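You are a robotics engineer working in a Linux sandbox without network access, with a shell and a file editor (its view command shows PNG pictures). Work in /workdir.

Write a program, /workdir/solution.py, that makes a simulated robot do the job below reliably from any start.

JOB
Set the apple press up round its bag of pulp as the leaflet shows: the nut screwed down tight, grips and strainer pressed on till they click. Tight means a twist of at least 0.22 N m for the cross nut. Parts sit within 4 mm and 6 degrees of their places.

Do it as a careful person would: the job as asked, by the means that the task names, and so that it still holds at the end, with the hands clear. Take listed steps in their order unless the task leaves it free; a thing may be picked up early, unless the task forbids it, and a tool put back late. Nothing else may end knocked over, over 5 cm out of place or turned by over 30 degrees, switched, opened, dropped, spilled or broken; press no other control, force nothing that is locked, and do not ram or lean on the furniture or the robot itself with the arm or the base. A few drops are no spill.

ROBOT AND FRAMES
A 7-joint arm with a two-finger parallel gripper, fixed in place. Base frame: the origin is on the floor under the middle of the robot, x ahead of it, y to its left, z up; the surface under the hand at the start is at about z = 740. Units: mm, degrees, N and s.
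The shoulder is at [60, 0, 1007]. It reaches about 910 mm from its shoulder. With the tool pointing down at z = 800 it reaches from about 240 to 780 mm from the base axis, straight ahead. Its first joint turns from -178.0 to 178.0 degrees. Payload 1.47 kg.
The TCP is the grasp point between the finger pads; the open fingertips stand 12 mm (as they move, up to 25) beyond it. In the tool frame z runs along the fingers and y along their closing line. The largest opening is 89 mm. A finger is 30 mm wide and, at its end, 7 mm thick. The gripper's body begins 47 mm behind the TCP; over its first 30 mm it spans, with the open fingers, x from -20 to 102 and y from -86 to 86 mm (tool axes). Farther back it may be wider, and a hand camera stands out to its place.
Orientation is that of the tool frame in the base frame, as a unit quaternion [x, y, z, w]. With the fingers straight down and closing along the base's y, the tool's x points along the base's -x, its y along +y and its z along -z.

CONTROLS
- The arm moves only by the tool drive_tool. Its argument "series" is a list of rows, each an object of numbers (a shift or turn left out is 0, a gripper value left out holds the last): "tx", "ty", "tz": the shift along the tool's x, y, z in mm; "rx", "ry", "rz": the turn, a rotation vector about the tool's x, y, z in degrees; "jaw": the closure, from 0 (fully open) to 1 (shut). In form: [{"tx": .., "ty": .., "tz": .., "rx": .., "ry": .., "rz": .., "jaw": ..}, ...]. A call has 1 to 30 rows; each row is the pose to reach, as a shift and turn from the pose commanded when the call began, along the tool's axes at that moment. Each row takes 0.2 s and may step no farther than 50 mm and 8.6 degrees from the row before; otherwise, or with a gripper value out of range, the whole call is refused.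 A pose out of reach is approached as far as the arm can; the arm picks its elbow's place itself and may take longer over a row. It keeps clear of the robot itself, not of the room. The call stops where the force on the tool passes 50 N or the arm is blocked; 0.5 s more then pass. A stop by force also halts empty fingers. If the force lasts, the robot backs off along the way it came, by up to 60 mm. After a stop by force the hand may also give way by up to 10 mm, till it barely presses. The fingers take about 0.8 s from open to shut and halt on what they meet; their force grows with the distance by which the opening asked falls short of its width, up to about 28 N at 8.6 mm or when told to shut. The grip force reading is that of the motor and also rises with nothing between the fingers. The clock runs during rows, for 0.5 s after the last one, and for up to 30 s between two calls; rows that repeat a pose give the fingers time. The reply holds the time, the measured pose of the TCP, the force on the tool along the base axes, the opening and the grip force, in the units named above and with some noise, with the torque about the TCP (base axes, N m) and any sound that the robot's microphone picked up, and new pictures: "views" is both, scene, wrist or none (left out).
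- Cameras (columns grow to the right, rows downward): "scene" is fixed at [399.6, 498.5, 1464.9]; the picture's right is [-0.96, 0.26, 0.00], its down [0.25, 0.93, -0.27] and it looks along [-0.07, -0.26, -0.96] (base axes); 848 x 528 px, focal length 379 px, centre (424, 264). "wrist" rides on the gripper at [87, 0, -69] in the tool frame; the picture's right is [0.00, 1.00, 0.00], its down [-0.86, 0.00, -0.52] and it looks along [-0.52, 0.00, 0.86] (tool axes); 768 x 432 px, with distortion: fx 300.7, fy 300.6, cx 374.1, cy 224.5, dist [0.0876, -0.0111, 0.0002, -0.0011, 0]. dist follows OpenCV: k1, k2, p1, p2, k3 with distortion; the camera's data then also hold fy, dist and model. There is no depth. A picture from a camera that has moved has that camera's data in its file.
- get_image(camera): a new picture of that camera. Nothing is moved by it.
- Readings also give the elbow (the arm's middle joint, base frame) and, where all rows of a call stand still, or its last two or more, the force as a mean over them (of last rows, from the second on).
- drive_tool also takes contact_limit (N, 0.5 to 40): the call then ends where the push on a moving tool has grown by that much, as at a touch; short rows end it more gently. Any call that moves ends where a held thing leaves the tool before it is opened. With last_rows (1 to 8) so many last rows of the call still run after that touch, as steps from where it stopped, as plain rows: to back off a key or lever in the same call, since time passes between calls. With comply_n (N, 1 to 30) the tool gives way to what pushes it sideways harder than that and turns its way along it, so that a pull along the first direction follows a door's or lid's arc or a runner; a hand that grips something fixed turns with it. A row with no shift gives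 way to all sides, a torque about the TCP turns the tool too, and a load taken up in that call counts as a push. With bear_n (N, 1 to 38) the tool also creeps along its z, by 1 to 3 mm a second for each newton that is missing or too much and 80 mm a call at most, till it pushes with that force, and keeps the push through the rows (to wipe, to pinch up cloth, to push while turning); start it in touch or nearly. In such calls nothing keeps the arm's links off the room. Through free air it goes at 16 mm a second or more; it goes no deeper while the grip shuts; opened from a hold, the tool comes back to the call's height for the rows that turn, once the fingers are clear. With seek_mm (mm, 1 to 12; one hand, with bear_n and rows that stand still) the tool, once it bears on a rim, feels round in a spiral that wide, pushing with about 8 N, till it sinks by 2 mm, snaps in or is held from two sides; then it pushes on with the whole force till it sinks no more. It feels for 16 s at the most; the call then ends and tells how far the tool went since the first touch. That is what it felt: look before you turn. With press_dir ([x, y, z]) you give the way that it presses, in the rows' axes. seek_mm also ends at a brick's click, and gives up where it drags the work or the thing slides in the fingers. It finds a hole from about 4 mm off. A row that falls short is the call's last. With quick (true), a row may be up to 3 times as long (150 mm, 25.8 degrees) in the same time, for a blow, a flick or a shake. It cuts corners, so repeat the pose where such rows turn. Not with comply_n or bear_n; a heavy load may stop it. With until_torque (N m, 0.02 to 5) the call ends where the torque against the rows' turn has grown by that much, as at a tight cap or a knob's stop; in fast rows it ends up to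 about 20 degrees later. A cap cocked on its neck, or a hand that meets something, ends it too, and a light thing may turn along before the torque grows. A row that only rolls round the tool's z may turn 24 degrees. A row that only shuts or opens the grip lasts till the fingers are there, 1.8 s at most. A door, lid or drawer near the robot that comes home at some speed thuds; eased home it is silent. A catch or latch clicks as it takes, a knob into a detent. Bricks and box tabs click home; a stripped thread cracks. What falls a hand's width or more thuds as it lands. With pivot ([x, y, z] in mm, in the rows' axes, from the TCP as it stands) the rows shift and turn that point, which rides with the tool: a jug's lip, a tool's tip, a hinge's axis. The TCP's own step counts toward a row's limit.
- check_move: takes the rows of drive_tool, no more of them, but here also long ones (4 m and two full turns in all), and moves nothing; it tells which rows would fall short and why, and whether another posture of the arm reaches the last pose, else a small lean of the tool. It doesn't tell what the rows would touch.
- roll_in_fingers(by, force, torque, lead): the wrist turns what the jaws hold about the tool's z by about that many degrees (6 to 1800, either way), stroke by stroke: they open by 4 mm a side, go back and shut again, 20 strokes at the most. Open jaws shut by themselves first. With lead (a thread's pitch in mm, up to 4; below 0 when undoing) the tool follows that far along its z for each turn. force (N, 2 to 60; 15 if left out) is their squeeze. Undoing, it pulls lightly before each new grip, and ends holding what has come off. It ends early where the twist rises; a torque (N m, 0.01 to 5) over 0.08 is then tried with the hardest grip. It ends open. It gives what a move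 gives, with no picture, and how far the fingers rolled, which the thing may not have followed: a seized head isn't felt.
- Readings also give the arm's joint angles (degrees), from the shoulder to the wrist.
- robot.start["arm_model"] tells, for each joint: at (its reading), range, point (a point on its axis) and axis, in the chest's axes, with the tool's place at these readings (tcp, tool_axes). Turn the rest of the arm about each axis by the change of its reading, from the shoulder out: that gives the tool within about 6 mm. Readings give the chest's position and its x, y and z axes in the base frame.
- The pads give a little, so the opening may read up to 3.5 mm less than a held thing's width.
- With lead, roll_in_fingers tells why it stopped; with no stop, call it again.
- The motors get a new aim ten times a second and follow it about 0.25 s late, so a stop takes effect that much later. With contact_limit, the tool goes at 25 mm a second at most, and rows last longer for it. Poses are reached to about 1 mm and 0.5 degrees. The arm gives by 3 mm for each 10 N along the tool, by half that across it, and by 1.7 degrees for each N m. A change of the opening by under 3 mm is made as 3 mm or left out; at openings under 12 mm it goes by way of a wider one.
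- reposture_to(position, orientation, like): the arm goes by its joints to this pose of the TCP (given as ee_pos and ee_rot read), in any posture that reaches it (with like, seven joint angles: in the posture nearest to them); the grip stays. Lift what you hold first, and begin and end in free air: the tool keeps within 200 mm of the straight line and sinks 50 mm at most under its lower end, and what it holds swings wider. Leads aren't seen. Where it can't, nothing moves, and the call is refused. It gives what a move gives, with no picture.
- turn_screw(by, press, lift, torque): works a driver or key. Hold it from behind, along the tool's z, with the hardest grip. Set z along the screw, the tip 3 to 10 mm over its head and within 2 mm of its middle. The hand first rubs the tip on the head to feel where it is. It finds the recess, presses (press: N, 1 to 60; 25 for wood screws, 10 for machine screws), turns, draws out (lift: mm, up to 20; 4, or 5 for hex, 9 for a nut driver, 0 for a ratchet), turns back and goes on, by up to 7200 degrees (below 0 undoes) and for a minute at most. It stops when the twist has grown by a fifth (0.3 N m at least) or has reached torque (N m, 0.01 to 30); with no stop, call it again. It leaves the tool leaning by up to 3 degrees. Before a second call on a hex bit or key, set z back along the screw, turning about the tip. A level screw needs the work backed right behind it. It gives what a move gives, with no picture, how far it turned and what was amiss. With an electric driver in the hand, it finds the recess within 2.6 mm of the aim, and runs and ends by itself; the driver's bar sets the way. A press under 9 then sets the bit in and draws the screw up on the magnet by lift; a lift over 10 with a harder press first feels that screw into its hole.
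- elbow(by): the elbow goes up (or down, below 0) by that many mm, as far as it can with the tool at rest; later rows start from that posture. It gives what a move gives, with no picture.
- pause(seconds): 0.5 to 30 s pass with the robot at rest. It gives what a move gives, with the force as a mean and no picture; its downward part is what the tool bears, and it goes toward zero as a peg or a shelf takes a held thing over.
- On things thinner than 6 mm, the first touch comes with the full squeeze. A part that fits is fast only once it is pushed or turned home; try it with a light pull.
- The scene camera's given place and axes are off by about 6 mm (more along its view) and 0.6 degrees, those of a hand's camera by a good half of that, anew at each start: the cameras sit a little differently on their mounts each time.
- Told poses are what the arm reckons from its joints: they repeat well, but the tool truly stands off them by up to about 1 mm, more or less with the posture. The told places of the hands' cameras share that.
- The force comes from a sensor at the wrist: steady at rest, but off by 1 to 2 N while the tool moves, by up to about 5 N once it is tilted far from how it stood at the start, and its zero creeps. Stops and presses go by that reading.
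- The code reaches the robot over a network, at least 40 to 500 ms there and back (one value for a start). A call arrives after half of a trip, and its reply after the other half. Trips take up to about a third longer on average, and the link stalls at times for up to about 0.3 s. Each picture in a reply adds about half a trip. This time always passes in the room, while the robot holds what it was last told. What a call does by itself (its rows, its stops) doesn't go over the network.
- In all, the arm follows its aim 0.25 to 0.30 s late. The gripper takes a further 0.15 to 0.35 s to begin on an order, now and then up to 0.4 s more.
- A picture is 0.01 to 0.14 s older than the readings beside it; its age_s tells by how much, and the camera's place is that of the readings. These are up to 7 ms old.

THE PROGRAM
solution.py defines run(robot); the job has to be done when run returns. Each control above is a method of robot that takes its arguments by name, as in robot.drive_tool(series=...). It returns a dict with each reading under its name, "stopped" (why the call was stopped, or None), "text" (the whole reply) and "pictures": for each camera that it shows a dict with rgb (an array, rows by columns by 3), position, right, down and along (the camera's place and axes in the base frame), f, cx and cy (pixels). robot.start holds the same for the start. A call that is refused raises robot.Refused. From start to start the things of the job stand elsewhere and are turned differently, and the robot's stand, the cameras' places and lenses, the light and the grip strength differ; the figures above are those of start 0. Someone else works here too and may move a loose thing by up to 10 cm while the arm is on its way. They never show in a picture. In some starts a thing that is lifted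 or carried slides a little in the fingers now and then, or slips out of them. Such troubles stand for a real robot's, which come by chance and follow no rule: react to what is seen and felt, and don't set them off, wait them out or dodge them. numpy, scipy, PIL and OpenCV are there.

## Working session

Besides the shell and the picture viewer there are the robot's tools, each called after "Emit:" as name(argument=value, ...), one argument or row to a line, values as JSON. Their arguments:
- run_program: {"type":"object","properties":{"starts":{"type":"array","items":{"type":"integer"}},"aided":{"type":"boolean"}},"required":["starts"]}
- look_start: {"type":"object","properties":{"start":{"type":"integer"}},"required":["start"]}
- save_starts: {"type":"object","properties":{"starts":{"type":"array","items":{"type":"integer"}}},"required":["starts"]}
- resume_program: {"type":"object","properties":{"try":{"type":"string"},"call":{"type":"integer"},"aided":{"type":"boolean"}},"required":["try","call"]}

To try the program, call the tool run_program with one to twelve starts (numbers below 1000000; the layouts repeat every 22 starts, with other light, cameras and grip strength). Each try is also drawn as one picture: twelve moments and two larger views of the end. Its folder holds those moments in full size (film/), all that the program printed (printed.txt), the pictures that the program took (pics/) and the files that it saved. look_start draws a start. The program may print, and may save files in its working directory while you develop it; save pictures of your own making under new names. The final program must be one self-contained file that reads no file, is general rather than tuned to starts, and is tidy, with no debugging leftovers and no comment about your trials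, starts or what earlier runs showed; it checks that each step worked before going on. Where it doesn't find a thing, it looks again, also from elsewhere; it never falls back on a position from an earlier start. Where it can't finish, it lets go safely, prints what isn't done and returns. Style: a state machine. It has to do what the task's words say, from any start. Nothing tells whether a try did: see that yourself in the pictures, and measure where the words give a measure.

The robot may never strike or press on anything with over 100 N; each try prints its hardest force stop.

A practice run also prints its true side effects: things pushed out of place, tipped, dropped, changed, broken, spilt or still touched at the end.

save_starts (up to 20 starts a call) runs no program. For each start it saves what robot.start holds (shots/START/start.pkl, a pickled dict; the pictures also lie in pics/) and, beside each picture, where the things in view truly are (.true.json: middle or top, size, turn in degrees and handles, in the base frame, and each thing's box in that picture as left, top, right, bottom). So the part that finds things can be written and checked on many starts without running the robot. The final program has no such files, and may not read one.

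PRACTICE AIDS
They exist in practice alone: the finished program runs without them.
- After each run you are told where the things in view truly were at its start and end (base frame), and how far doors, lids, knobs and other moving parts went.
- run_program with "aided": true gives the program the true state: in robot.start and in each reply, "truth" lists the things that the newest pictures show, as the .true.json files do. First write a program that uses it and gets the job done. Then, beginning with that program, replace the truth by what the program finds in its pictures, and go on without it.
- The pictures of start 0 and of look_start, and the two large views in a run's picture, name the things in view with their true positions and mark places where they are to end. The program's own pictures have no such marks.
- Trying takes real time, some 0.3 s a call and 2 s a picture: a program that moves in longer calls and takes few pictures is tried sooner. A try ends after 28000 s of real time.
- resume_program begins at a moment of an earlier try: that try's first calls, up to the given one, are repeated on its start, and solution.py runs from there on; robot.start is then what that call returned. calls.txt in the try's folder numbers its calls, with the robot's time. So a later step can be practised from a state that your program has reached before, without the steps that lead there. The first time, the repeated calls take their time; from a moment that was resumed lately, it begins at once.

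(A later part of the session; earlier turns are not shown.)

```bash
cd /workdir; cat src/e_arm.py src/g_steps.py
```

```text
# ---------------------------------------------------------------- the arm

def tool_down(heading, pitch=0.0):
    """The fingers down, the hand camera looking toward the heading; a pitch lifts the camera over them."""
    return turn(z=heading) @ turn(y=pitch + 180)


CAMERA_AT, CAMERA_VIEW = np.array([87.0, 0.0, -69.0]), np.array([-0.5175, 0.0, 0.8557])


def viewpoint(target, heading, pitch, distance):
    """The tool pose from which the hand camera looks at the target."""
    return shift(*target) @ tool_down(heading, pitch) @ shift(*-(CAMERA_AT + distance * CAMERA_VIEW))


class Kinematics:
    """The arm's joints, kept to the posture with the elbow up in the plane of the reach."""
    MOVING = [0, 1, 3, 4, 5, 6]
    MAST = np.array([-110.0, 160.0])

    def __init__(self, start):
        model, chest = start["arm_model"], shift(*start["chest position"])
        chest[:3, :3] = np.transpose(start["chest axes"])
        self.at, self.range = np.array(model["at"]), np.array(model["range"])
        self.points = apply(chest, model["point"])
        self.axes = unit(np.array(model["axis"]) @ chest[:3, :3].T)
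        tool = shift(*model["tcp"])
        tool[:3, :3] = Rotation.from_matrix(np.transpose(model["tool_axes"])).as_matrix()
        self.tool, self.shoulder = chest @ tool, self.points[1]
        self.crosses = [np.cross(np.eye(3), axis) for axis in self.axes]

    def forward(self, joints):
        """For rows of joint angles: the tool's poses and the joints' points and axes."""
        angles = np.radians(np.atleast_2d(joints) - self.at)
        R, p = np.tile(np.eye(3), (len(angles), 1, 1)), np.zeros((len(angles), 3))
        points, axes = [], []
        for angle, point, axis, K in zip(angles.T, self.points, self.axes, self.crosses):
            points.append(R @ point + p)
            axes.append(R @ axis)
            R = R @ (np.eye(3) + np.sin(angle)[:, None, None] * K + (1 - np.cos(angle))[:, None, None] * (K @ K))
            p = points[-1] - R @ point
        poses = np.tile(np.eye(4), (len(angles), 1, 1))
        poses[:, :3, :3], poses[:, :3, 3] = R, p
        return poses @ self.tool, np.stack(points, 1), np.stack(axes, 1)

    def solve(self, poses):
        """Joint angles for tool poses, and which of the poses the arm reaches with ease."""
        poses = np.reshape(poses, (-1, 4, 4))
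        wrists = poses[:, :3, 3] - 247 * poses[:, :3, 2] - self.shoulder
        joints = np.tile([0.0, 15.0, 0.0, 85.0, 0.0, 75.0, 0.0], (len(poses), 1))
        joints[:, 0] = bearing(wrists.T)
        joints[:, 6] = joints[:, 0] + 270 - bearing(poses[:, :3, 1].T)
        for _ in range(22):
            reached, points, axes = self.forward(joints)
            twist = Rotation.from_matrix(poses[:, :3, :3] @ reached[:, :3, :3].transpose(0, 2, 1)).as_rotvec()
            error = np.c_[poses[:, :3, 3] - reached[:, :3, 3], 300 * twist]
            slopes = np.concatenate([np.cross(axes, reached[:, None, :3, 3] - points), 300 * axes], 2)[:, self.MOVING]
            normal = slopes @ slopes.transpose(0, 2, 1) + 30 * np.eye(6)
            step = np.degrees(np.linalg.solve(normal, slopes @ error[:, :, None])[:, :, 0])
            joints[:, self.MOVING] += step / np.maximum(1, np.abs(step).max(1, keepdims=True) / 20)
            joints[:, 3] = np.maximum(joints[:, 3], 22)
        joints[:, [0, 4, 6]] = wrap(joints[:, [0, 4, 6]])
        inside = ((joints > self.range[:, 0] + 4) & (joints < self.range[:, 1] - 4)).all(1)
        inside &= length(points[:, [3, 5], :2] - self.MAST).min(1) > 130
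        return joints, inside & (length(error) < 0.5) & (joints[:, 3] > 26) & (joints[:, 5] > -40)

    def strain(self, joints):
        """A cost that grows toward the joints' ends, a stretched arm and a straight wrist."""
        room = np.minimum(joints - self.range[:, 0], self.range[:, 1] - joints).min(-1)
        return (np.clip(1 - room / 30, 0, 1) + np.clip((40 - joints[..., 3]) / 18, 0, 1)
                + np.clip((35 - joints[..., 5]) / 20, 0, 1.5) + np.abs(joints[..., 6]) / 400)

    def links(self, joints):
        """Balls that hold the arm from its elbow to its wrist: their centres and radii."""
        _, points, axes = self.forward(joints)
        elbow, wrist, last = points[0, 3], points[0, 5], points[0, 6]
        forearm = [wrist - axes[0, 4] * back for back in (0, 55, 110, 165, 220, 280)]
        return np.array([elbow, *forearm, last - 70 * axes[0, 6], (wrist + last) / 2]), \
            np.array([85, 62, 58, 55, 55, 60, 70, 42, 50])


class Arm:
    """Drives the tool to poses of the base frame and keeps the latest readings."""
    ROW_KEYS = ("tx", "ty", "tz", "rx", "ry", "rz")

    def __init__(self, robot):
        self.robot, self.kinematics, self.camera = robot, Kinematics(robot.start), Camera()
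        self.heard = ""
        self.note(robot.start)
        self.aim = self.pose
        self.camera_at = inverse(self.pose) @ Picture(robot.start["pictures"]["wrist"], self.camera).told

    def note(self, reply):
        self.stopped = reply.get("stopped")
        self.heard += str(reply.get("heard", ""))
        self.pose = shift(*reply["ee_pos"])
        self.pose[:3, :3] = Rotation.from_quat(reply["ee_rot"]).as_matrix()
        self.joints = np.array(reply["joint angles"], float)
        self.force, self.torque = np.array(reply["wrist_force"]), np.array(reply["torque"])
        self.opening = reply["width"]

    def drive(self, poses, opening=None, **options):
        """Goes through the poses, one a row.  True if it got to the last."""
        for first in range(0, len(poses), 30):
            part = poses[first:first + 30]
            rows = [dict(zip(self.ROW_KEYS, map(float, as_vector(inverse(self.aim) @ pose)))) for pose in part]
            if opening is not None:
                rows[0]["jaw"] = float(np.clip(1 - opening / MAX_OPENING, 0, 1))
            self.note(self.robot.drive_tool(series=rows, **options))
            if self.stopped:
                self.aim = self.pose
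                return False
            self.aim = part[-1]
        return True

    def line(self, goal, step=30.0, start=None):
        """Rows from the commanded pose, or another start, straight to the goal."""
        start = self.aim if start is None else start
        change = as_vector(inverse(start) @ goal)
        count = int(np.ceil(max(length(change[:3]) / step, length(change[3:]) / 6, 1)))
        return [blend(start, goal, k / count) for k in range(1, count + 1)]

    def move(self, goal, step=30.0, **options):
        return self.drive(self.line(goal, step), **options)

    def settle(self, goal, within=0.4):
        """A move in free air that is repeated till the measured pose is at the goal."""
        self.drive(self.line(goal, 15) + [goal])
        for _ in range(2):
            miss = as_vector(inverse(goal) @ self.pose)
            if self.stopped or length(miss[:3]) < within and length(miss[3:]) < within:
                break
            self.aim = blend(self.aim, self.pose, 0.8)
            self.drive(self.line(goal) + [goal])

    def bear(self, poses, force, **options):
        """Goes through the poses while pressing straight down with a force."""
        if len(poses):
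            self.drive(poses, bear_n=force, press_dir=(-self.aim[2, :3]).tolist(), **options)
            self.aim = self.pose

    def set_opening(self, opening):
        self.drive([self.aim], opening)

    def rest(self, seconds=0.5):
        self.note(self.robot.pause(seconds=seconds))

    def reposture(self, goal, joints):
        """Goes to a pose by the joints.  False if the robot finds no way."""
        try:
            self.note(self.robot.reposture_to(position=goal[:3, 3].tolist(), like=[float(j) for j in joints],
                                              orientation=Rotation.from_matrix(goal[:3, :3]).as_quat().tolist()))
        except self.robot.Refused:
            return False
        self.aim = self.pose
        return True

    def swing(self, goal):
        """Goes to a pose high over the bench, in legs, and ends with the elbow up."""
        (first, last), _ = self.kinematics.solve([self.aim, goal])
        first[6] = self.joints[6] + wrap(first[6] - self.joints[6])
        legs = np.linspace(first, last, 2 + int(abs(last[0] - first[0]) / 75))
        for begin, end in zip(legs, legs[1:]):
            way = list(self.kinematics.forward(np.linspace(begin, end, 2 + int(np.abs(end - begin).sum() / 7)))[0])
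            if not self.reposture(way[-1], end):
                if self.move(way[0]) and self.drive(way):
                    self.reposture(way[-1], end)
            if self.stopped:
                raise Trouble("the arm was stopped on its way")

    def ascent(self, pose, height, is_clear):
        """Poses that rise from a pose to a height, drawn in or out where the reach asks for it and the way is clear."""
        inward = (self.kinematics.shoulder - pose[:3, 3]) * [1, 1, 0]
        rise = max(height - pose[2, 3], 0)
        rises, pulls = np.r_[np.linspace(0, rise, 2 + int(rise / 45)), rise], np.arange(-240, 401, 20)
        grid = np.array([[shift(*unit(inward) * pull + UP * z) @ pose for pull in pulls] for z in rises])
        joints, reached = self.kinematics.solve(grid)
        cost = np.abs(pulls) + 1e4 * ~reached.reshape(len(rises), -1)
        cost += 1e3 * (joints[:, 3].reshape(cost.shape) < np.minimum(26 + rises / 12, 45)[:, None])
        cost[-1] += 1e3 * (joints[-len(pulls):, 1] < -26)
        way = [pose]
        for poses, order in zip(grid[1:], np.argsort(cost[1:])):
            way.append(next(poses[k] for k in order if pulls[k] == 0
                            or all(is_clear(blend(way[-1], poses[k], share)) for share in (1, 0.7, 0.4))))
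        return way

    def follow(self, poses, opening=None):
        """Goes through poses in free air."""
        rows, last = [], self.aim
        for pose in poses:
            if np.abs(pose - last).max() > 0.01:
                rows += self.line(pose, 48, start=last)
            last = pose
        if not self.drive(rows + [last], opening):
            raise Trouble("the arm was stopped on its way")

    def travel(self, goal, height, is_clear, opening=None):
        """Goes up to a height, over and down to the goal."""
        if self.aim[2, 3] < height - 10:
            self.follow(self.ascent(self.aim, height, is_clear))
        way = self.ascent(goal, height, is_clear)[::-1]
        self.swing(way[0])
        self.follow(way, opening)

    def look(self):
        picture = Picture(self.robot.get_image(camera="wrist")["pictures"]["wrist"], self.camera)
        self.pose = picture.told @ inverse(self.camera_at)
        picture.fingers = [(finger_shape(self.opening), self.pose)]
        return picture


# ---------------------------------------------------------------- the leaflet's steps

class Step:
    """A part's place in the press's frame, the ways to it as shifts from that place, and the turns
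    that it may have there.  A part that has to be fastened stands proud of its place till it is."""

    def __init__(self, kind, place, ways, turns=(0,), proud=0.0):
        self.kind, self.place, self.ways, self.turns, self.proud = kind, place, ways, turns, proud

    def routes(self, frame):
        return [[frame @ shift(*offset) @ self.place @ turn(z=angle) for offset in [*way, (0, 0, self.proud)]]
                for way in self.ways for angle in self.turns]

    def seats(self, frame):
        """The poses that a part may have in its place, or nearly in it."""
        turns = range(0, 180, 10) if self.kind == "nut" else (0,)
        return [frame @ shift(z=z) @ self.place @ turn(z=angle) for z in (0, 5, 11) for angle in turns]

    def has(self, part, frame, fastened):
        """Whether a part is in its place.  One that is fastened there can only be off by the error of the measure."""
        over, within = (0.0, 5.0) if fastened else (self.proud, 3.5)
        offset, middle = inverse(frame @ self.place) @ part.pose, part.shape.middle
        yaw = 0 if self.turns is ANY_TURN else np.abs(wrap(bearing(offset[:2, 0]) - np.array(self.turns))).min()
        miss = apply(offset, middle) - middle
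        return length(miss - UP * np.clip(miss[2], 0, over)) < within and max(yaw, angle_between(offset[:3, 2], UP)) < 5


def from_above(height):
    return [[(0, 0, height)]]


ANY_TURN, END_FOR_END = range(0, 360, 15), (0, 180)
THRUST_Z, NUT_Z = 234.0, 260.0
LEAFLET = [
    *[Step(kind, shift(z=TRAY_Z) @ turn(z=90 - 90 * side), [[(6 * side, 0, 92), (6 * side, 0, 3.5), (0, 0, 3.5)]])
      for kind, side in (("green half", 1), ("red half", -1))],
    *[Step("pin", shift(0, PIN_Y * side, 77.5), from_above(89), ANY_TURN) for side in (1, -1)],
    *[Step("half plate", shift(z=BAG_Z) @ turn(z=90 - 90 * side), [[(10 * side, 0, 33), (0, 0, 33)]]) for side in (1, -1)],
    *[Step("block", turn(z=90 * layer) @ shift(0, CRIB * side, 178 + 16 * layer), from_above(18), END_FOR_END)
      for layer in range(3) for side in (1, -1)],
    Step("thrust plate", shift(z=THRUST_Z), from_above(SPINDLE_Z - THRUST_Z + 10), ANY_TURN),
    Step("nut", shift(z=NUT_Z), from_above(SPINDLE_Z - NUT_Z + 10), ANY_TURN, 11.5),
    *[Step("grip", shift(PEG_X * side, 0, 19.2), from_above(30), ANY_TURN, 1.3) for side in (1, -1)],
    Step("dish", shift(DISH_X), [[(x, y, 9), (0, 0, 9)] for x, y in ((-58, 0), (-14, 62), (-14, -62))], END_FOR_END),
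    Step("strainer", shift(OUTLET_X, 0, 58), from_above(26), ANY_TURN, 1.0),
]
```

```bash
cd /workdir; cat src/f_planning.py
```

```text
# ---------------------------------------------------------------- choosing a grasp

def all_round(z, width):
    return [((0, 0, z), turn(z=a)[:3, 0], width, 0.0) for a in range(0, 180, 15)]


X, Y = np.eye(3)[:2]
SLATS = [((77.5, 0, 97), X, 13.0, 0.0)] + [
    (apply(turn(z=16.3 * k), (79.6, 0, 97)), turn(z=16.3 * k)[:3, 0], 8.8, 0.5 * abs(k)) for k in (-3, -2, 2, 3)]
# Where the pads may take a part: a point, the closing line, the width there and a cost.
HANDLES = {
    "green half": SLATS, "red half": SLATS,
    "pin": all_round(96, 18.8),
    "half plate": [((CRIB, y, 27), X, 22.0, abs(y) / 50) for y in range(-24, 25, 8)],
    "block": [((x, 0, 16), Y, 22.0, abs(x) / 25) for x in range(-40, 41, 10)]
    + [((x, 0, 12), axis, width, 3.0) for x in (-45, 0, 45) for axis, width in ((Y, 22.0), (UP, 24.0))],
    "thrust plate": all_round(20, 33.6),
    "nut": [((0, 0, 16), Y, 30.0, 0.0), ((0, 0, 12), UP, 24.0, 0.0)]
    + [((x, 0, z), X, 9.6, 0.0) for x in (-PEG_X, PEG_X) for z in (32, 35)],
    "grip": all_round(27, 24.0) + [((0, 0, 22), UP, 44.0, 1.0)],
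    "dish": [((x, 0, 35), X, 3.0, 0.3) for x in (-48.5, 48.5)]
    + [((x, y, 35), Y, 3.0, 0.5) for x in (-24, 24) for y in (-26.5, 26.5)]
    + [((x, 0, 34), Y, 56.0, 0.0) for x in (-28, 28)],
    "strainer": all_round(31, 27.6),
}
BITES = {4: 0.6, 8: 0.15, 12: 0.0}
SIDEWAYS = {-8: 0.3, 0: 0.0, 8: 0.3}
STEEPEST, TIGHTEST, FAR = 58.0, 1.0, 16.0
FIT, SHIFT, TIP = "fit it", "shift it on the bench", "tip it upright"


class Grasps:
    """All the ways to hold one kind of part, as poses of the tool in the part's frame."""

    def __init__(self, kind):
        rows = []
        for point, across, width, cost in HANDLES[kind]:
            first = unit(np.cross(np.cross(across, UP if abs(across[2]) < 0.5 else Y), across))
            for y, angle in itertools.product((across, -across), range(0, 360, 10)):
                frame = shift(*point)
                frame[:3, :3] = np.c_[np.cross(y, first), y, first] @ turn(y=angle)[:3, :3]
                rows += [(frame @ shift(-side, 0, bite - fingertip(width)), width, cost + BITES[bite] + SIDEWAYS[side])
                         for bite in BITES for side in SIDEWAYS]
        self.shape, self.fits = SHAPES[kind], {}
        self.tools, self.widths, self.costs = (np.array(column) for column in zip(*rows))
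        self.tips = np.array([fingertip(width) for width in self.widths])

    def suit(self, purpose):
        """Which grasps suit a purpose: the nut is tipped by a peg, shifted by its hub and fitted along its axis."""
        if self.shape is not SHAPES["nut"]:
            return np.ones(len(self.tools), bool)
        along_axis = (self.tools[:, 2, 2] < -0.999) & (length(self.tools[:, :2, 3]) < 1)
        return {TIP: self.widths < 12, SHIFT: self.widths > 12, FIT: along_axis}[purpose]

    def level(self, pose):
        """Which grasps close level and lean no more than they may, with the part at this pose."""
        upward = pose[2, :3] @ self.tools[:, :3, :3]
        return (np.abs(upward[:, 1]) < 0.22) & (-upward[:, 2] > np.cos(np.radians(STEEPEST)))

    def above(self, pose, floor):
        """Which grasps keep the hand above the floor, with the part at this pose."""
        upward, heights = pose[2, :3] @ self.tools[:, :3, :3], (pose @ self.tools)[:, 2, 3]
        tips = self.tips * upward[:, 2] - 15 * np.abs(upward[:, 0]) - (self.widths / 2 + 16) * np.abs(upward[:, 1])
        return heights + np.minimum(tips, (upward @ HAND.corners.T).min(1) - 4) > floor + 2

    def fit(self, k):
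        """Whether the hand touches the part with its pads alone."""
        if k not in self.fits:
            self.fits[k] = all(gap((shape, self.tools[k]), (self.shape, np.eye(4))) > 1.0
                               for shape in (finger_shape(self.widths[k] + 5), HAND))
        return self.fits[k]


def gap(one, other):
    """A lower bound of the distance between two things, each (shape, pose), up to FAR."""
    least = FAR
    for (shape, pose), (body, place) in ((one, other), (other, one)):
        between = inverse(place) @ pose
        middle = apply(between, shape.middle)
        if length(middle - np.clip(middle, body.low, body.high)) > shape.radius + FAR:
            return FAR
        points = apply(between, shape.points)
        points = points[((points > body.low - FAR) & (points < body.high + FAR)).all(1)]
        if len(points):
            least = min(least, body.distance(points).min())
    return least


class Move:
    """What is to be done with a part: where the tool picks it and how the tool then holds it (both in the
    part's frame), its width there, the opening to come with, and the poses on its way, the last one its goal."""

    def __init__(self, part, purpose, pick, tool, width, opening, route):
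        self.part, self.purpose, self.pick, self.tool = part, purpose, pick, tool
        self.width, self.opening, self.route, self.origin = width, opening, route, part.pose


class Planner:
    """Chooses grasps that the arm reaches and that keep the hand clear of everything."""
    RISES = (20, 55, 100, 160, 230)

    def __init__(self, site, kinematics):
        self.site, self.kinematics, self.grasps = site, kinematics, {}

    def grasps_of(self, kind):
        if kind not in self.grasps:
            self.grasps[kind] = Grasps(kind)
        return self.grasps[kind]

    def postures(self, tools):
        """The joint angles for tool poses, and a cost for each that is infinite out of reach."""
        keys = np.round(np.c_[tools[:, :3, 3] / 14, tools[:, :3, 1:3].reshape(-1, 6) * 12]).astype(int)
        _, first, which = np.unique(keys, axis=0, return_index=True, return_inverse=True)
        joints, reached = self.kinematics.solve(tools[first])
        lifts = np.clip(BENCH_Z + SPINDLE_Z + 70 - tools[first, 2, 3], 50, 110)
        lifted, liftable = self.kinematics.solve([shift(z=lift) @ tool for lift, tool in zip(lifts, tools[first])])
        strain = np.maximum(self.kinematics.strain(joints), self.kinematics.strain(lifted))
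        strain[~reached | ~liftable | (np.abs(lifted - joints).max(1) > 60)] = np.inf
        lean = np.degrees(np.arccos(np.clip(-tools[:, 2, 2], -1, 1)))
        slant = np.degrees(np.arccos(np.clip(-tools[:, 2, :3] @ CAMERA_VIEW, -1, 1)))
        return joints[which.ravel()], strain[which.ravel()] + 0.5 * (lean / 45) ** 2 + 0.3 * (slant / 50) ** 2

    def clearance(self, tools, opening, joints, but=()):
        """How near the hand and arm come to anything at these tool poses and above the first and last of them."""
        things, least = self.site.things(*but) + self.site.bounds, FAR
        centres, radii = self.kinematics.links(joints)
        ends = [tools[0]] + [tools[-1]] * bool(np.abs(tools[-1] - tools[0])[:2].max() > 0.1)
        for tool in [*tools[::-1], *(shift(z=rise) @ end for rise in self.RISES for end in ends)]:
            balls = centres + tool[:3, 3] - tools[-1][:3, 3]
            for shape, pose in things:
                least = min(least, gap((finger_shape(opening), tool), (shape, pose)), gap((HAND, tool), (shape, pose)) - 1.5)
                if shape.radius > 100 and shape is not self.site.bounds[-1][0]:
                    least = min(least, (shape.distance(apply(inverse(pose), balls)) - radii).min())
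                if least < TIGHTEST:
                    return least
        return least

    def crowding(self, tools, opening, joints, but=()):
        """A cost that grows as the clearance shrinks."""
        clear = self.clearance(tools, opening, joints, but)
        return np.inf if clear < TIGHTEST else 5 / clear - 5 / FAR

    def tilted(self, part, angle):
        """The part's pose with its far side raised by an angle, as fingers that reach out so will leave it."""
        outward = unit((part.centre - self.kinematics.shoulder) * [1, 1, 0])
        pose = about(part.centre, turn(*angle * np.cross(outward, UP))) @ part.pose
        return shift(z=apply(part.pose, part.shape.corners)[:, 2].min() - apply(pose, part.shape.corners)[:, 2].min()) @ pose

    def choose(self, parts, purpose, routes, shun, tilt=0.0):
        """The best move of one of the parts along one of the routes, or None.  Shunned grasps cost more."""
        grasps, floor = self.grasps_of(parts[0].kind), self.site.bench_z
        origins, goals = [self.tilted(part, tilt) for part in parts], [route[-1] for route in routes]
        pickable = [grasps.suit(purpose) & grasps.level(part.pose) & grasps.above(origin, floor)
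                    for part, origin in zip(parts, origins)]
        placeable = [grasps.level(goal) & grasps.above(goal, floor) & np.any(pickable, 0) for goal in goals]
        if not np.any(placeable):
            return None
        pick_joints, pick_costs = self.posture_table(origins, grasps, pickable & np.any(placeable, 0))
        place_joints, place_costs = self.posture_table(goals, grasps, np.array(placeable))
        costs = pick_costs[:, None] + place_costs[None] + grasps.costs
        for tool in shun:
            costs += 0.8 * (np.einsum("nij,ij->n", grasps.tools[:, :3, :3], tool[:3, :3]) > 2.9)
        known, best, lowest = {}, None, np.inf
        for p, r, k in zip(*np.unravel_index(np.argsort(costs, axis=None), costs.shape)):
            cost, part, tool, width = costs[p, r, k], parts[p], grasps.tools[k], grasps.widths[k]
            if cost >= lowest - 0.1 or len(known) > (400 if best else 2500):
                break
            if not grasps.fit(k):
                continue
            grasp, opening = origins[p] @ tool, width + 14 + tilt / 3
            ends = [([pose @ tool for pose in routes[r]], width + 8, place_joints[r, k]), ([grasp], opening, pick_joints[p, k])]
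            keys = [(np.round(np.array(tools)[[0, -1], :3] * [30, 30, 30, 1]).astype(int).tobytes(), wide) for tools, wide, _ in ends]
            for key, end in zip(keys, ends):
                if key not in known and cost + sum(known.get(key, 0) for key in keys) < lowest:
                    known[key] = self.crowding(*end, [part])
            cost += sum(known.get(key, np.inf) for key in keys)
            if cost < lowest and all(gap((finger_shape(opening), shift(z=z) @ grasp), part) > 1 for z in (0, 6, 14, 28)):
                best, lowest = Move(part, purpose, inverse(part.pose) @ grasp, tool, width, opening, routes[r]), cost
                best.cost = cost
        return best

    def posture_table(self, poses, grasps, usable):
        """Joint angles and costs for each pose of a part and each grasp; infinite costs for those not usable."""
        which, ks = np.nonzero(usable)
        joints, costs = np.zeros((*usable.shape, 7)), np.full(usable.shape, np.inf)
        joints[which, ks], costs[which, ks] = self.postures(np.array(poses)[which] @ grasps.tools[ks])
        return joints, costs

    def pressing(self, point):
        """The best tool pose that has the shut fingertips on a point from above."""
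        tools = np.array([shift(*point) @ tool_down(heading, pitch) @ shift(z=-fingertip(0))
                          for heading in range(0, 360, 15) for pitch in (0, -8, 8)])
        joints, costs = self.postures(tools)
        costs += 20 * (1 + tools[:, 2, 2])
        for k in np.flatnonzero(np.isfinite(costs)):
            costs[k] += self.crowding([shift(z=8) @ tools[k]], 0, joints[k])
        if np.isinf(costs.min()):
            raise Trouble("the fingers can't get at it")
        return tools[costs.argmin()]

    def view_of(self, part):
        """A tool pose over the press from which the hand camera sees a part there."""
        way = bearing(part.centre - self.kinematics.shoulder)
        views = np.array([viewpoint(part.centre, way + side, 25, max(BENCH_Z + 480 - part.centre[2], 200))
                          for side in range(90, 271, 30)])
        return views[self.postures(views)[1].argmin()]

    def next_move(self, parts, routes, shun):
        """A move that gains something, else one that takes a part, as it lies, to where there is such a move."""
        move = self.gaining_move(parts, routes, shun)
        for tilt, part in itertools.product((0, 16, 22, 28), parts):
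            move = move or self.shifting(part, resting(part.shape, -part.pose[2, :3]), shun,
                                         lambda: self.gaining_move([part], routes, ()), tilt)
        return move

    def gaining_move(self, parts, routes, shun):
        """The move that fits one of the parts, else one that turns a part toward upright, else None."""
        move = self.choose(parts, FIT, routes, shun)
        for part in parts:
            if move is None and part.pose[2, 2] < 0.8:
                move = self.tipping(part, shun) or self.shifting(part, self.better_rest(part), shun, lambda: True)
        return move

    def shifting(self, part, rest, shun, useful, tilt=0.0):
        """A move to a free spot of the bench, where the part, in this resting pose, has to pass a test."""
        here = part.pose
        routes = [[shift(*spot + UP * z) @ turn(z=yaw) @ rest for z in (25, 0)]
                  for spot in self.free_spots(part) for yaw in range(0, 360, 30)]
        for _ in range(12):
            move = self.choose([part], SHIFT, routes, shun, tilt)
            if move is None:
                break
            part.pose = move.route[-1]
            passed, part.pose = useful(), here
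            if passed:
                return move
            routes = [route for route in routes if np.abs(route[-1] - move.route[-1])[:3, :3].max() > 0.1]
        return None

    def tipping(self, nut, shun):
        """The move that rolls a nut from its side over the rim of its hub; None for any other part."""
        if nut.kind != "nut" or abs(nut.pose[2, 2]) > 0.7:
            return None
        bore = nut.pose[:3, 2]
        axis, angle = unit(np.cross(bore, UP)), angle_between(bore, UP)
        rim = nut.pose[:3, 3] - HUB_RADIUS * np.cross(axis, bore)
        return self.choose([nut], TIP, [[shift(z=0.6 * share) @ about(rim, turn(*axis * angle * share)) @ nut.pose
                                         for share in np.linspace(0, 1, 7)[1:]]], shun)

    def better_rest(self, part):
        """The next resting pose on the shortest way of regrasps that stands a part upright."""
        grasps = self.grasps_of(part.kind)
        rests = sorted(RESTS[part.kind], key=lambda rest: -rest[2, 2])
        usable = [grasps.level(rest) & grasps.above(rest, 0.0) & grasps.suit(SHIFT) for rest in rests]
        here, order = grasps.level(part.pose) & grasps.above(part.pose, self.site.bench_z), [0]
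        for k in order:
            if any(map(grasps.fit, np.flatnonzero(here & usable[k]))):
                return rests[k]
            order += [j for j in range(len(rests))
                      if j not in order and any(map(grasps.fit, np.flatnonzero(usable[j] & usable[k])))]
        return rests[0]

    def free_spots(self, part, count=3):
        """Points of the bench with room round them, handy for the arm."""
        site = self.site
        grid = np.dstack(np.meshgrid(*[np.arange(a + 60, b - 59, 20) for a, b in zip(site.low, site.high)]))
        spots = apply(site.press.pose, level(grid.reshape(-1, 2), 0))
        room = np.minimum(grid - site.low, site.high - grid).min(-1).ravel() + 30
        for (shape, pose), z in itertools.product(site.things(part), (8, 66)):
            room = np.minimum(room, shape.distance(apply(inverse(pose), spots + z * UP)))
        room -= part.shape.radius
        reach = length((spots - self.kinematics.shoulder)[:, :2])
        cost = np.maximum(70 - room, 0) + 0.3 * np.abs(reach - 450) + 0.03 * length(spots - part.centre) + 1e4 * (room < 12)
        chosen = []
        while len(chosen) < count and cost.min() < 1e4:
            chosen.append(spots[cost.argmin()])
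            cost[length(spots - chosen[-1]) < 90] = np.inf
        return chosen
```

```bash
cd /workdir; cat src/h_job.py
```

```text
# ---------------------------------------------------------------- the job

IN_HAND = np.array([2.0, 0.5, 2.0, 1.0, 3.0, 0.7])
NEAR_PRESS = np.array([2.0, 2.0, 1.0, 0.15, 0.15, 0.3])
SLIPS = [(0, 0, 0), (0, 5, 0), (0, 0, 9), (0, 0, -9), (6, 0, 0), (-6, 0, 0), (0, 0, 20), (0, 0, -20)]
HOPS = 1.3 * np.array([(0, 0), (0, 0), (1, 0), (-1, 0), (0, 1), (0, -1), (1, 1), (-1, -1), (1, -1), (-1, 1)])
ON_SPINDLE = np.array([1.5, 1.5, 5.0, 0.5, 0.5, 6.0])
WRIST_END, CRANK, TIGHT, FIRMEST = 168.0, 46.0, 0.38, 44.0


class Job:
    """A state machine: each state is a method that returns the next state."""
    TRIES = 16

    def __init__(self, robot):
        self.robot, self.arm = robot, Arm(robot)
        self.site = self.planner = self.move = None
        self.steps, self.tries, self.shunned = list(LEAFLET), 0, []
        self.held = self.hold = self.grasped_at = self.placed = self.last_seen = None
        self.drift, self.trail, self.fastened = np.eye(4), [], False

    def run(self):
        state = self.survey
        while state:
            try:
                state = state()
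            except (Trouble, self.robot.Refused) as trouble:
                print(f"{self.steps[0].kind if self.steps else 'end'}: {trouble}")
                state = self.recover if self.steps else None

    # ---- moving and looking

    def is_clear(self, tool):
        """Whether the hand and what it holds have room at a tool pose."""
        moving = [(finger_shape(self.arm.opening), tool), (HAND, tool)] + ([(self.held.shape, tool @ self.hold)] if self.held else [])
        standing = self.site.things(self.held) + self.site.bounds if self.site else []
        return all(gap(one, other) > 10 for one in moving for other in standing)

    def travel(self, goal, opening=None):
        """Carries the hand and what it holds over everything on the bench to a pose."""
        points = [finger_shape(0).corners, HAND.corners]
        if self.held:
            points.append(apply(self.hold, self.held.shape.corners))
        hang = max(-(np.vstack(points) @ pose[2, :3]).min() for pose in (self.arm.aim, goal))
        tops = [apply(pose, shape.corners)[:, 2].max() for shape, pose in self.site.fitted] if self.site else []
        self.arm.travel(goal, max([BENCH_Z + SPINDLE_Z, *tops]) + 60 + hang, self.is_clear, opening)

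    def views_of(self, point, sides, distance):
        """Pictures of a point from these sides of the way to it, as far as the arm gets there."""
        pictures, way = [], bearing(point - self.arm.kinematics.shoulder)
        for side in sides:
            views = [viewpoint(point, way + side, pitch, distance) for pitch in (31 if side == 180 else 0, 15, 40, 52)]
            for view in np.array(views)[self.arm.kinematics.solve(views)[1]][:1]:
                self.travel(view, MAX_OPENING)
                pictures.append(self.arm.look())
        return pictures

    def sweep(self, aside=0.0):
        """Pictures of the whole bench, which the scene camera tells the direction of."""
        arm, shoulder = self.arm, self.arm.kinematics.shoulder
        scene = Picture(self.robot.get_image(camera="scene")["pictures"]["scene"], Camera())
        bench = scene.on_level(np.argwhere(scene.colours[::4, ::4] == BENCH)[:, ::-1] * 4, BENCH_Z) - shoulder
        ways = bearing(bench[length(bench[:, :2]) < 900].T)
        ways = (np.mean(np.percentile(ways, [2, 98])) if len(ways) > 50 else 0) + aside + np.arange(-60, 61, 30)
        pictures = []
        for way in ways if bearing(arm.pose[:3, 3] - shoulder) < ways.mean() else ways[::-1]:
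            self.travel(shift(*shoulder[:2]) @ turn(z=way) @ shift(470, 0, BENCH_Z + 420) @ tool_down(180, 32), MAX_OPENING)
            pictures.append(arm.look())
        return pictures

    def read_hold(self, picture, rounds):
        """Measures how the part sits in the fingers."""
        part, tool, others = self.held, self.arm.pose, self.seen_things(self.held)
        pads, rated = tool @ shift(z=fingertip(self.move.width) - 8), []
        for x, z, angle in SLIPS:
            guess = pads @ nudge([x, 0, z, 0, angle, 0]) @ inverse(pads) @ tool @ self.hold
            pose = fit([(part.shape, guess)], [picture], IN_HAND, pads, rounds, others) @ guess
            rated.append((support(part.shape, pose, [picture], others), pose))
            if rated[0][0] > 0.55:
                break
        rating, part.pose = max(rated, key=lambda pair: pair[0])
        self.log("hold", rating, len(rated), as_vector(inverse(pads) @ part.pose @ inverse(self.hold) @ inverse(tool) @ pads))
        if rating < 0.25:
            raise Trouble("it isn't seen in the fingers")
        self.hold = inverse(tool) @ part.pose

    def has_hold(self):
        return self.arm.opening > max(self.move.width - 5.5, 0.6)

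    def check_hold(self):
        if not self.has_hold():
            raise Trouble("it left the fingers")

    def seen_things(self, *but):
        """The things of the site where the latest picture of the press has them."""
        return [(shape, self.drift @ pose) for shape, pose in self.site.things(*but)]

    def read_press(self, picture, part):
        """Measures how far the press stands from where the arm, in this posture, takes it to be."""
        frame = self.site.press.pose @ shift(z=BAG_Z)
        self.drift = fit([thing for thing in self.site.assembly if thing is not part], [picture], NEAR_PRESS, frame,
                         WIDE[1:] + FINE, [(part.shape, self.drift @ part.pose)])
        self.log("press", as_vector(inverse(frame) @ self.drift @ frame))

    def read_part(self, part):
        """Measures a part at the press in a new picture, and tells how well the picture bears it out."""
        picture = self.arm.look()
        self.read_press(picture, part)
        others, guesses, spread = self.seen_things(part), [self.drift @ part.pose], LOOSE
        if part.kind == "nut" and self.steps[0].kind == "nut" and length((part.pose - self.site.spindle.pose)[:2, 3]) < 5:
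            guesses = [self.drift @ self.site.spindle.pose @ shift(z=NUT_Z + height) @ turn(z=angle)
                       for height in (0, 5, 10) for angle in range(0, 180, 6)]
            guesses, spread = sorted(guesses, key=lambda pose: -likeness(part.shape, pose, [picture], others))[:4], ON_SPINDLE
        poses = [refine(part.shape, guess, [picture], spread, WIDE[len(guesses) == 1:] + FINE, others) for guess in guesses]
        rating, pose = max(((support(part.shape, pose, [picture], others), pose) for pose in poses), key=lambda pair: pair[0])
        part.pose = inverse(self.drift) @ pose
        self.site.refresh(picture, self.drift)
        return rating

    def tool_for(self, pose):
        """The tool's pose that has the held part at this pose of the site."""
        return self.drift @ pose @ inverse(self.hold)

    def frame_of(self, step):
        """The frame of a step's place: the press's, moved as the parts that bear this one are."""
        press = self.site.press.pose
        if step.kind == "grip":
            return next(thing.pose for thing in self.site.fitted if thing.kind == "nut")
        if step.kind in ("thrust plate", "nut"):
            return self.site.spindle.pose
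        if step.kind != "block":
            return press
        crib = [inverse(press) @ thing.pose for thing in self.site.fitted if thing.kind in ("half plate", "block")]
        layer = crib[:len(crib) // 2 * 2][-2:]
        x, y, yaw = 0.8 * np.mean([(*pose[:2, 3], wrap(4 * bearing(pose[:2, 0])) / 4) for pose in layer], axis=0)
        return press @ shift(x, y) @ turn(z=yaw)

    def rise(self, height):
        """Goes straight up, gently at first."""
        self.arm.follow([shift(z=z) @ self.arm.aim for z in (3, 8, 16, 30, 50, 80, height) if z <= height])

    def log(self, *values):
        pass

    # ---- states

    def survey(self):
        arm, sweep = self.arm, self.sweep(15 * (self.tries % 3) * (-1) ** self.tries)
        view = TopView(sweep, shift(z=BENCH_Z), (-100, -700), (800, 700))
        rated = [best_fit("press", guess, sweep, []) for guess in view.guesses(SHAPES["press"], np.eye(4), 3)]
        rating, press = max(rated, key=lambda pair: pair[0], default=(0, None))
        if rating < 0.3:
            raise Trouble("the press isn't in view")
        pictures = sweep + self.views_of(apply(press.pose, 90 * UP), (180, 265, 95, 20), 370)
        upright = shift(*press.pose[:3, 3]) @ turn(z=bearing(press.pose[:2, 0]))
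        press.pose = fit([(press.shape, upright), (SHAPES["spindle"], upright)], pictures, (6, 6, 2, 0, 0, 3), upright,
                         COARSE[1:] + FINE + FINE, camera=arm.camera) @ upright
        if rate(press, pictures, []) < 0.55:
            raise Trouble("the press isn't seen well")
        self.site = Site(press, pictures, arm.kinematics.shoulder)
        self.site.search(STOCK, pictures)
        self.planner, self.tries = Planner(self.site, arm.kinematics), 0
        self.log("survey", as_vector(press.pose), as_vector(arm.camera.mount), [k for k in STOCK if self.site.missing(k)])
        return self.plan

    def plan(self):
        if not self.steps:
            return self.finish
        self.tries += 1
        if self.tries > self.TRIES:
            return self.give_up
        step = self.steps[0]
        parts = [thing for thing in self.site.loose if thing.kind == step.kind]
        if not parts:
            raise Trouble("it isn't in view")
        self.placed = next((part for part in parts if step.has(part, self.frame_of(step), self.fastened)), None)
        if self.placed:
            self.travel(self.planner.view_of(self.placed), MAX_OPENING)
            return self.inspect
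        self.move = self.planner.next_move(parts, step.routes(self.frame_of(step)), self.shunned)
        if self.move is None:
            self.site.loose = [thing for thing in self.site.loose if thing not in parts]
            raise Trouble("no grasp fits")
        self.log("plan", step.kind, self.move.purpose, self.move.cost, self.move.part.centre, apply(self.move.tool, [0, 0, fingertip(self.move.width)]), self.move.tool[2, [0, 2]])
        return self.approach

    def approach(self):
        """Goes over the part and checks that it and its neighbours still lie as they were seen."""
        move, site, part = self.move, self.site, self.move.part
        grasp, before = part.pose @ move.pick, part.centre
        self.travel(shift(z=max(55, site.bench_z + 150 - grasp[2, 3])) @ grasp, move.opening)
        picture, self.drift = self.arm.look(), np.eye(4)
        if site.on_press(part):
            rating = self.read_part(part)
        else:
            rating, seen = best_fit(part.kind, part.pose, [picture], site.things(part))
            rating, part.pose = rating * (seen.pose[:3, 2] @ part.pose[:3, 2] > 0.9), seen.pose
        self.log("seen", rating, part.centre - before)
        if rating < Site.LIKELY:
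            site.loose.remove(part)
        if site.review([picture], before) or rating < Site.LIKELY:
            self.last_seen = move.origin
            return self.search
        return self.grasp if length(part.centre - before) < 9 else self.plan

    def grasp(self):
        arm, move = self.arm, self.move
        self.grasped_at = self.drift @ move.part.pose @ move.pick
        arm.settle(shift(z=42) @ self.grasped_at, 0.8)
        if not arm.move(self.grasped_at, 5, contact_limit=5):
            raise Trouble("the fingers met something on the way down")
        arm.set_opening(0)
        self.log("grasp", arm.opening, move.width, as_vector(inverse(self.grasped_at) @ arm.pose), arm.force)
        if not -4.5 < arm.opening - move.width < 2.5 or arm.opening < 0.6:
            raise Trouble("the fingers didn't close on it")
        self.hold, self.drift = inverse(move.tool), np.eye(4)
        if move.purpose == TIP:
            return self.tip
        self.held = move.part
        return self.lift

    def tip(self):
        """Rolls the nut upright, with its weight on the bench."""
        arm, move = self.arm, self.move
        aside = self.grasped_at @ inverse(move.origin @ move.tool)
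        rows, last = [], arm.aim
        for pose in move.route:
            rows += arm.line(aside @ pose @ move.tool, start=last)
            last = rows[-1]
        if not arm.drive(rows + [last], contact_limit=12):
            raise Trouble("it met something as it was tipped")
        self.log("tipped", arm.opening, arm.force, arm.torque)
        self.held = move.part
        return self.release

    def lift(self):
        self.fastened, self.arm.heard = False, ""
        if not self.arm.move(shift(z=8) @ self.arm.aim, 4, contact_limit=15):
            self.check_hold()
            self.held = None
            raise Trouble("it is stuck")
        self.rise(110 if self.grasped_at[2, 3] < BENCH_Z + 220 else 60)
        self.log("lifted", self.arm.opening, self.arm.force, self.arm.torque)
        self.check_hold()
        self.read_hold(self.arm.look(), COARSE[1:] + FINE)
        return self.carry

    def carry(self):
        self.check_way()
        self.travel(shift(z=4) @ self.tool_for(self.move.route[0]))
        self.check_hold()
        return self.line_up

    def check_way(self):
        """Checks that the route is still open to the hand if the part has slid in the fingers."""
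        slip = as_vector(self.hold @ self.move.tool)
        if length(slip[:3]) > 3 or length(slip[3:]) > 3:
            tools = [pose @ inverse(self.hold) for pose in self.move.route]
            joints, reached = self.arm.kinematics.solve(tools)
            if not reached.all() or np.isinf(self.planner.crowding(tools, self.move.width + 8, joints[-1], [self.held])):
                raise Trouble("it has slid too far in the fingers")

    def line_up(self):
        """Takes the part along its route to just over its place, measuring on the way."""
        arm, route = self.arm, self.move.route
        for k, pose in enumerate(route[:-1]):
            if k and not arm.move(self.tool_for(pose), 5, contact_limit=5):
                raise Trouble("it met something on the way in")
            if k == 0 or pose[2, 3] < route[k - 1][2, 3] - 1:
                self.centre_on(pose)
            self.trail.append(arm.aim)
        return self.lower

    def centre_on(self, pose):
        """Brings the held part to a pose by what the pictures show of it and of the press."""
        for _ in range(3):
            before, picture = self.tool_for(pose), self.arm.look()
            self.read_hold(picture, WIDE + FINE)
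            if self.move.purpose == FIT:
                self.held.pose = inverse(self.drift) @ self.held.pose
                self.read_press(picture, self.held)
            self.check_way()
            change = as_vector(inverse(before) @ self.tool_for(pose))
            self.arm.settle(self.tool_for(pose))
            self.check_hold()
            if length(change[:3]) < 3 and length(change[3:]) < 3:
                break

    def lower(self):
        """Lowers the part till it touches.  If that comes too early, it measures again and then feels round."""
        arm, route, step = self.arm, self.move.route, self.steps[0]
        fitting = self.move.purpose == FIT
        slack = 2.5 if fitting and step.kind != "dish" else 4.0
        for k, (x, y) in enumerate(HOPS if fitting else HOPS[:2]):
            if k == 1:
                arm.move(self.tool_for(route[-2]), 8)
                self.centre_on(route[-2])
            goal = shift(*self.site.press.pose[:3, :2] @ (x, y)) @ self.tool_for(route[-1])
            if k > 1:
                above = shift(z=arm.pose[2, 3] + 3 - goal[2, 3]) @ goal
                arm.drive([shift(z=3) @ arm.aim, above, above])
            if arm.aim[2, 3] - goal[2, 3] < slack + 5 or arm.move(shift(z=slack + 4) @ goal, 3, contact_limit=4):
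                arm.move(shift(z=-5) @ goal, 1.2, contact_limit=3)
            self.check_hold()
            self.log("lowered", k, arm.pose[2, 3] - goal[2, 3], bool(arm.stopped), arm.force, (arm.pose - goal)[:2, 3])
            if fitting and step.turns is ANY_TURN and k and arm.pose[2, 3] - goal[2, 3] >= slack:
                arm.bear([arm.aim] * 2, 8, seek_mm=4)
                self.log("sought", arm.pose[2, 3] - goal[2, 3], arm.force, (arm.pose - goal)[:2, 3])
            if arm.pose[2, 3] - goal[2, 3] < slack:
                return self.start_thread if step.kind == "nut" and fitting else self.release
        raise Trouble("it doesn't go into its place")

    def start_thread(self):
        """Gives the nut its first part of a turn, bearing on it lightly."""
        arm, centre = self.arm, (self.arm.aim @ self.hold)[:3, 3]
        angles = np.arange(6, min(180, WRIST_END - arm.joints[6]), 6)
        arm.bear([about(centre, turn(z=-angle)) @ arm.aim for angle in angles], 3, until_torque=0.3)
        self.log('started', 'z', (inverse(self.drift @ self.site.press.pose) @ arm.pose @ self.hold)[2, 3], 'j7', arm.joints[6], 'F', arm.force, 'T', arm.torque, arm.opening, arm.stopped)
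        return self.release

    def release(self):
        arm, part = self.arm, self.held
        part.pose, self.held, self.trail = inverse(self.drift) @ arm.pose @ self.hold, None, []
        arm.set_opening(self.move.width + 8)
        self.rise(70 if arm.aim[2, 3] < BENCH_Z + 260 else 45)
        if self.move.purpose != FIT:
            part.pose = self.site.settled(part)
            return self.plan
        self.placed, self.fastened = part, "snap" in arm.heard
        return self.inspect

    def inspect(self):
        """Checks that the part sits in its place, and goes on to fasten it or to the next step."""
        part, step = self.placed, self.steps[0]
        rating = self.read_part(part)
        self.log("placed", rating, as_vector(inverse(self.frame_of(step) @ step.place) @ part.pose))
        if rating < 0.4 or not step.has(part, self.frame_of(step), self.fastened):
            self.site.loose.remove(part)
            raise Trouble("it isn't seen in its place")
        if step.proud and not self.fastened:
            return self.spin if part.kind == "nut" else self.press_home
        self.site.loose.remove(part)
        self.site.fitted.append(part)
        self.steps.pop(0)
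        self.move, self.placed, self.tries, self.shunned, self.fastened = None, None, 0, [], False
        return self.plan

    def crank(self, angle):
        """The tool's pose that has the shut fingertips beside the nut's hub, in this direction from it."""
        point = apply(self.drift @ self.site.spindle.pose, (NUT_Z + 10) * UP) + CRANK * turn(z=angle)[:3, 0]
        return shift(*point) @ tool_down(bearing(self.site.press.centre - self.arm.kinematics.shoulder) + 180) @ shift(z=-fingertip(0))

    def twist(self, idle):
        """The tool's twist on the nut in N m, from how its readings differ from the idle ones."""
        arm = self.arm
        lever = (arm.pose - self.drift @ self.site.spindle.pose)[:3, 3] / 1000
        return arm.torque[2] - idle[1][2] + np.cross(lever, arm.force - idle[0])[2]

    def spin(self):
        """Pushes the nut round by its bar with the shut fingers, slowly as it gets stiff, till it is tight."""
        arm = self.arm
        angle = first = bearing(self.placed.pose[:2, 0]) + 90
        self.travel(shift(z=50) @ self.crank(angle), 0)
        if not arm.move(self.crank(angle), 5, contact_limit=4):
            raise Trouble("the fingers met something on the way down")
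        arm.rest()
        idle, wary = (arm.force, arm.torque), 0
        while self.twist(idle) < TIGHT:
            if first - angle > 10 * 360:
                raise Trouble("the thread doesn't take it")
            if wary > 0 or self.twist(idle) > 0.12:
                angle, wary = angle - 3, wary - 1
                arm.drive([self.crank(angle)] * 3)
            else:
                stopped = not arm.drive([self.crank(angle - 10 * k) for k in range(1, 16)], contact_limit=5)
                angle += wrap(bearing((arm.aim - self.drift @ self.site.spindle.pose)[:2, 3]) - angle)
                wary = 6 * stopped
            self.log('spin', first - angle, self.twist(idle), arm.force - idle[0], bool(arm.stopped))
        arm.drive([self.crank(angle + back) for back in (5, 10, 15, 20, 25)])
        self.rise(50)
        arm.set_opening(60)
        self.fastened = True
        return self.inspect

    def press_home(self):
        """Presses on the part with the shut fingers, harder step by step, till it clicks."""
        arm, part = self.arm, self.placed
        tool = self.planner.pressing(apply(part.pose, part.shape.high[2] * UP))
        self.travel(shift(z=35) @ tool, 0)
        self.read_press(arm.look(), part)
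        tool = self.drift @ tool
        arm.settle(shift(z=6) @ tool)
        idle, arm.heard = arm.force, ""
        if arm.move(shift(z=-5) @ tool, 1.2, contact_limit=4) or arm.pose[2, 3] - tool[2, 3] > 4:
            raise Trouble("the fingers didn't come down on it")
        self.log("touch", (arm.pose - tool)[:3, 3], arm.force)
        while "snap" not in arm.heard and arm.force[2] - idle[2] < FIRMEST:
            sideways = 0.2 * (arm.force - idle)[:2]
            if not arm.drive([shift(*sideways, -2) @ arm.aim] * 2) or length((arm.pose - tool)[:3, 3]) > 7:
                raise Trouble("the fingers slid off it")
        self.log("pushed", (arm.aim - tool)[:3, 3], (arm.pose - tool)[:3, 3], arm.force, arm.heard)
        self.rise(70)
        arm.set_opening(50)
        self.fastened = True
        return self.inspect

    def recover(self):
        """Gets the hand empty and clear."""
        self.tries += 1
        if self.tries > self.TRIES:
            return self.give_up
        if self.site is None:
            return self.survey
        if self.move:
            self.shunned.append(self.move.tool)
        self.let_go()
        if self.placed or self.move:
            self.last_seen = (self.placed or self.move.part).pose
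        return self.search

    def let_go(self):
        """Puts what the hand holds back where it was picked, opens the fingers and goes up."""
        arm, part, trail = self.arm, self.held, self.trail
        self.trail = []
        arm.rest(1.0)
        if part and self.has_hold():
            arm.follow(trail[::-1])
            self.travel(shift(z=60) @ self.grasped_at)
            arm.move(self.grasped_at, 3, contact_limit=4)
            part.pose = arm.pose @ self.hold
            part.pose = self.site.settled(part)
        elif part:
            part.pose = arm.pose @ self.hold
            self.site.loose.remove(part)
        self.held = None
        if self.move and not self.placed:
            arm.set_opening(max(arm.opening + 8, self.move.width + 8))
        self.rise(50)

    def search(self):
        """Looks for what is missing: near where the trouble was, in its place, and then all over the bench."""
        site, step, last = self.site, self.steps[0], self.last_seen
        self.move = self.placed = self.last_seen = None
        self.drift = np.eye(4)
        if last is not None:
            around = centre_of(SHAPES[step.kind], last)
            from_press = length((around - site.press.pose[:3, 3])[:2])
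            around[2] = site.bench_z + (BAG_Z if from_press < 110 else 20)
            pictures = self.views_of(around, (180, 110, 250), 330)
            site.review(pictures, around)
            if site.missing(step.kind) and from_press < 250:
                site.adopt(step.kind, [last, *step.seats(self.frame_of(step))], pictures, LOOSE)
            site.search(STOCK, pictures, around)
            site.search([step.kind], pictures, around, every_side=True)
        if site.missing(step.kind):
            pictures = self.sweep(15 * (self.tries % 3) * (-1) ** self.tries)
            site.search(STOCK, pictures)
            site.search([step.kind], pictures, every_side=True)
        self.log("searched", [(k, site.missing(k)) for k in STOCK if site.missing(k)])
        return self.plan

    def give_up(self):
        try:
            self.let_go()
        except (Trouble, self.robot.Refused) as trouble:
            print(f"The hand couldn't be cleared: {trouble}")
        print("Not done:", ", ".join(step.kind for step in self.steps))

    def finish(self):
        self.arm.follow(self.arm.ascent(self.arm.aim, BENCH_Z + 440, self.is_clear), MAX_OPENING)
        print("The press is set up.")


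def run(robot):
    Job(robot).run()
```

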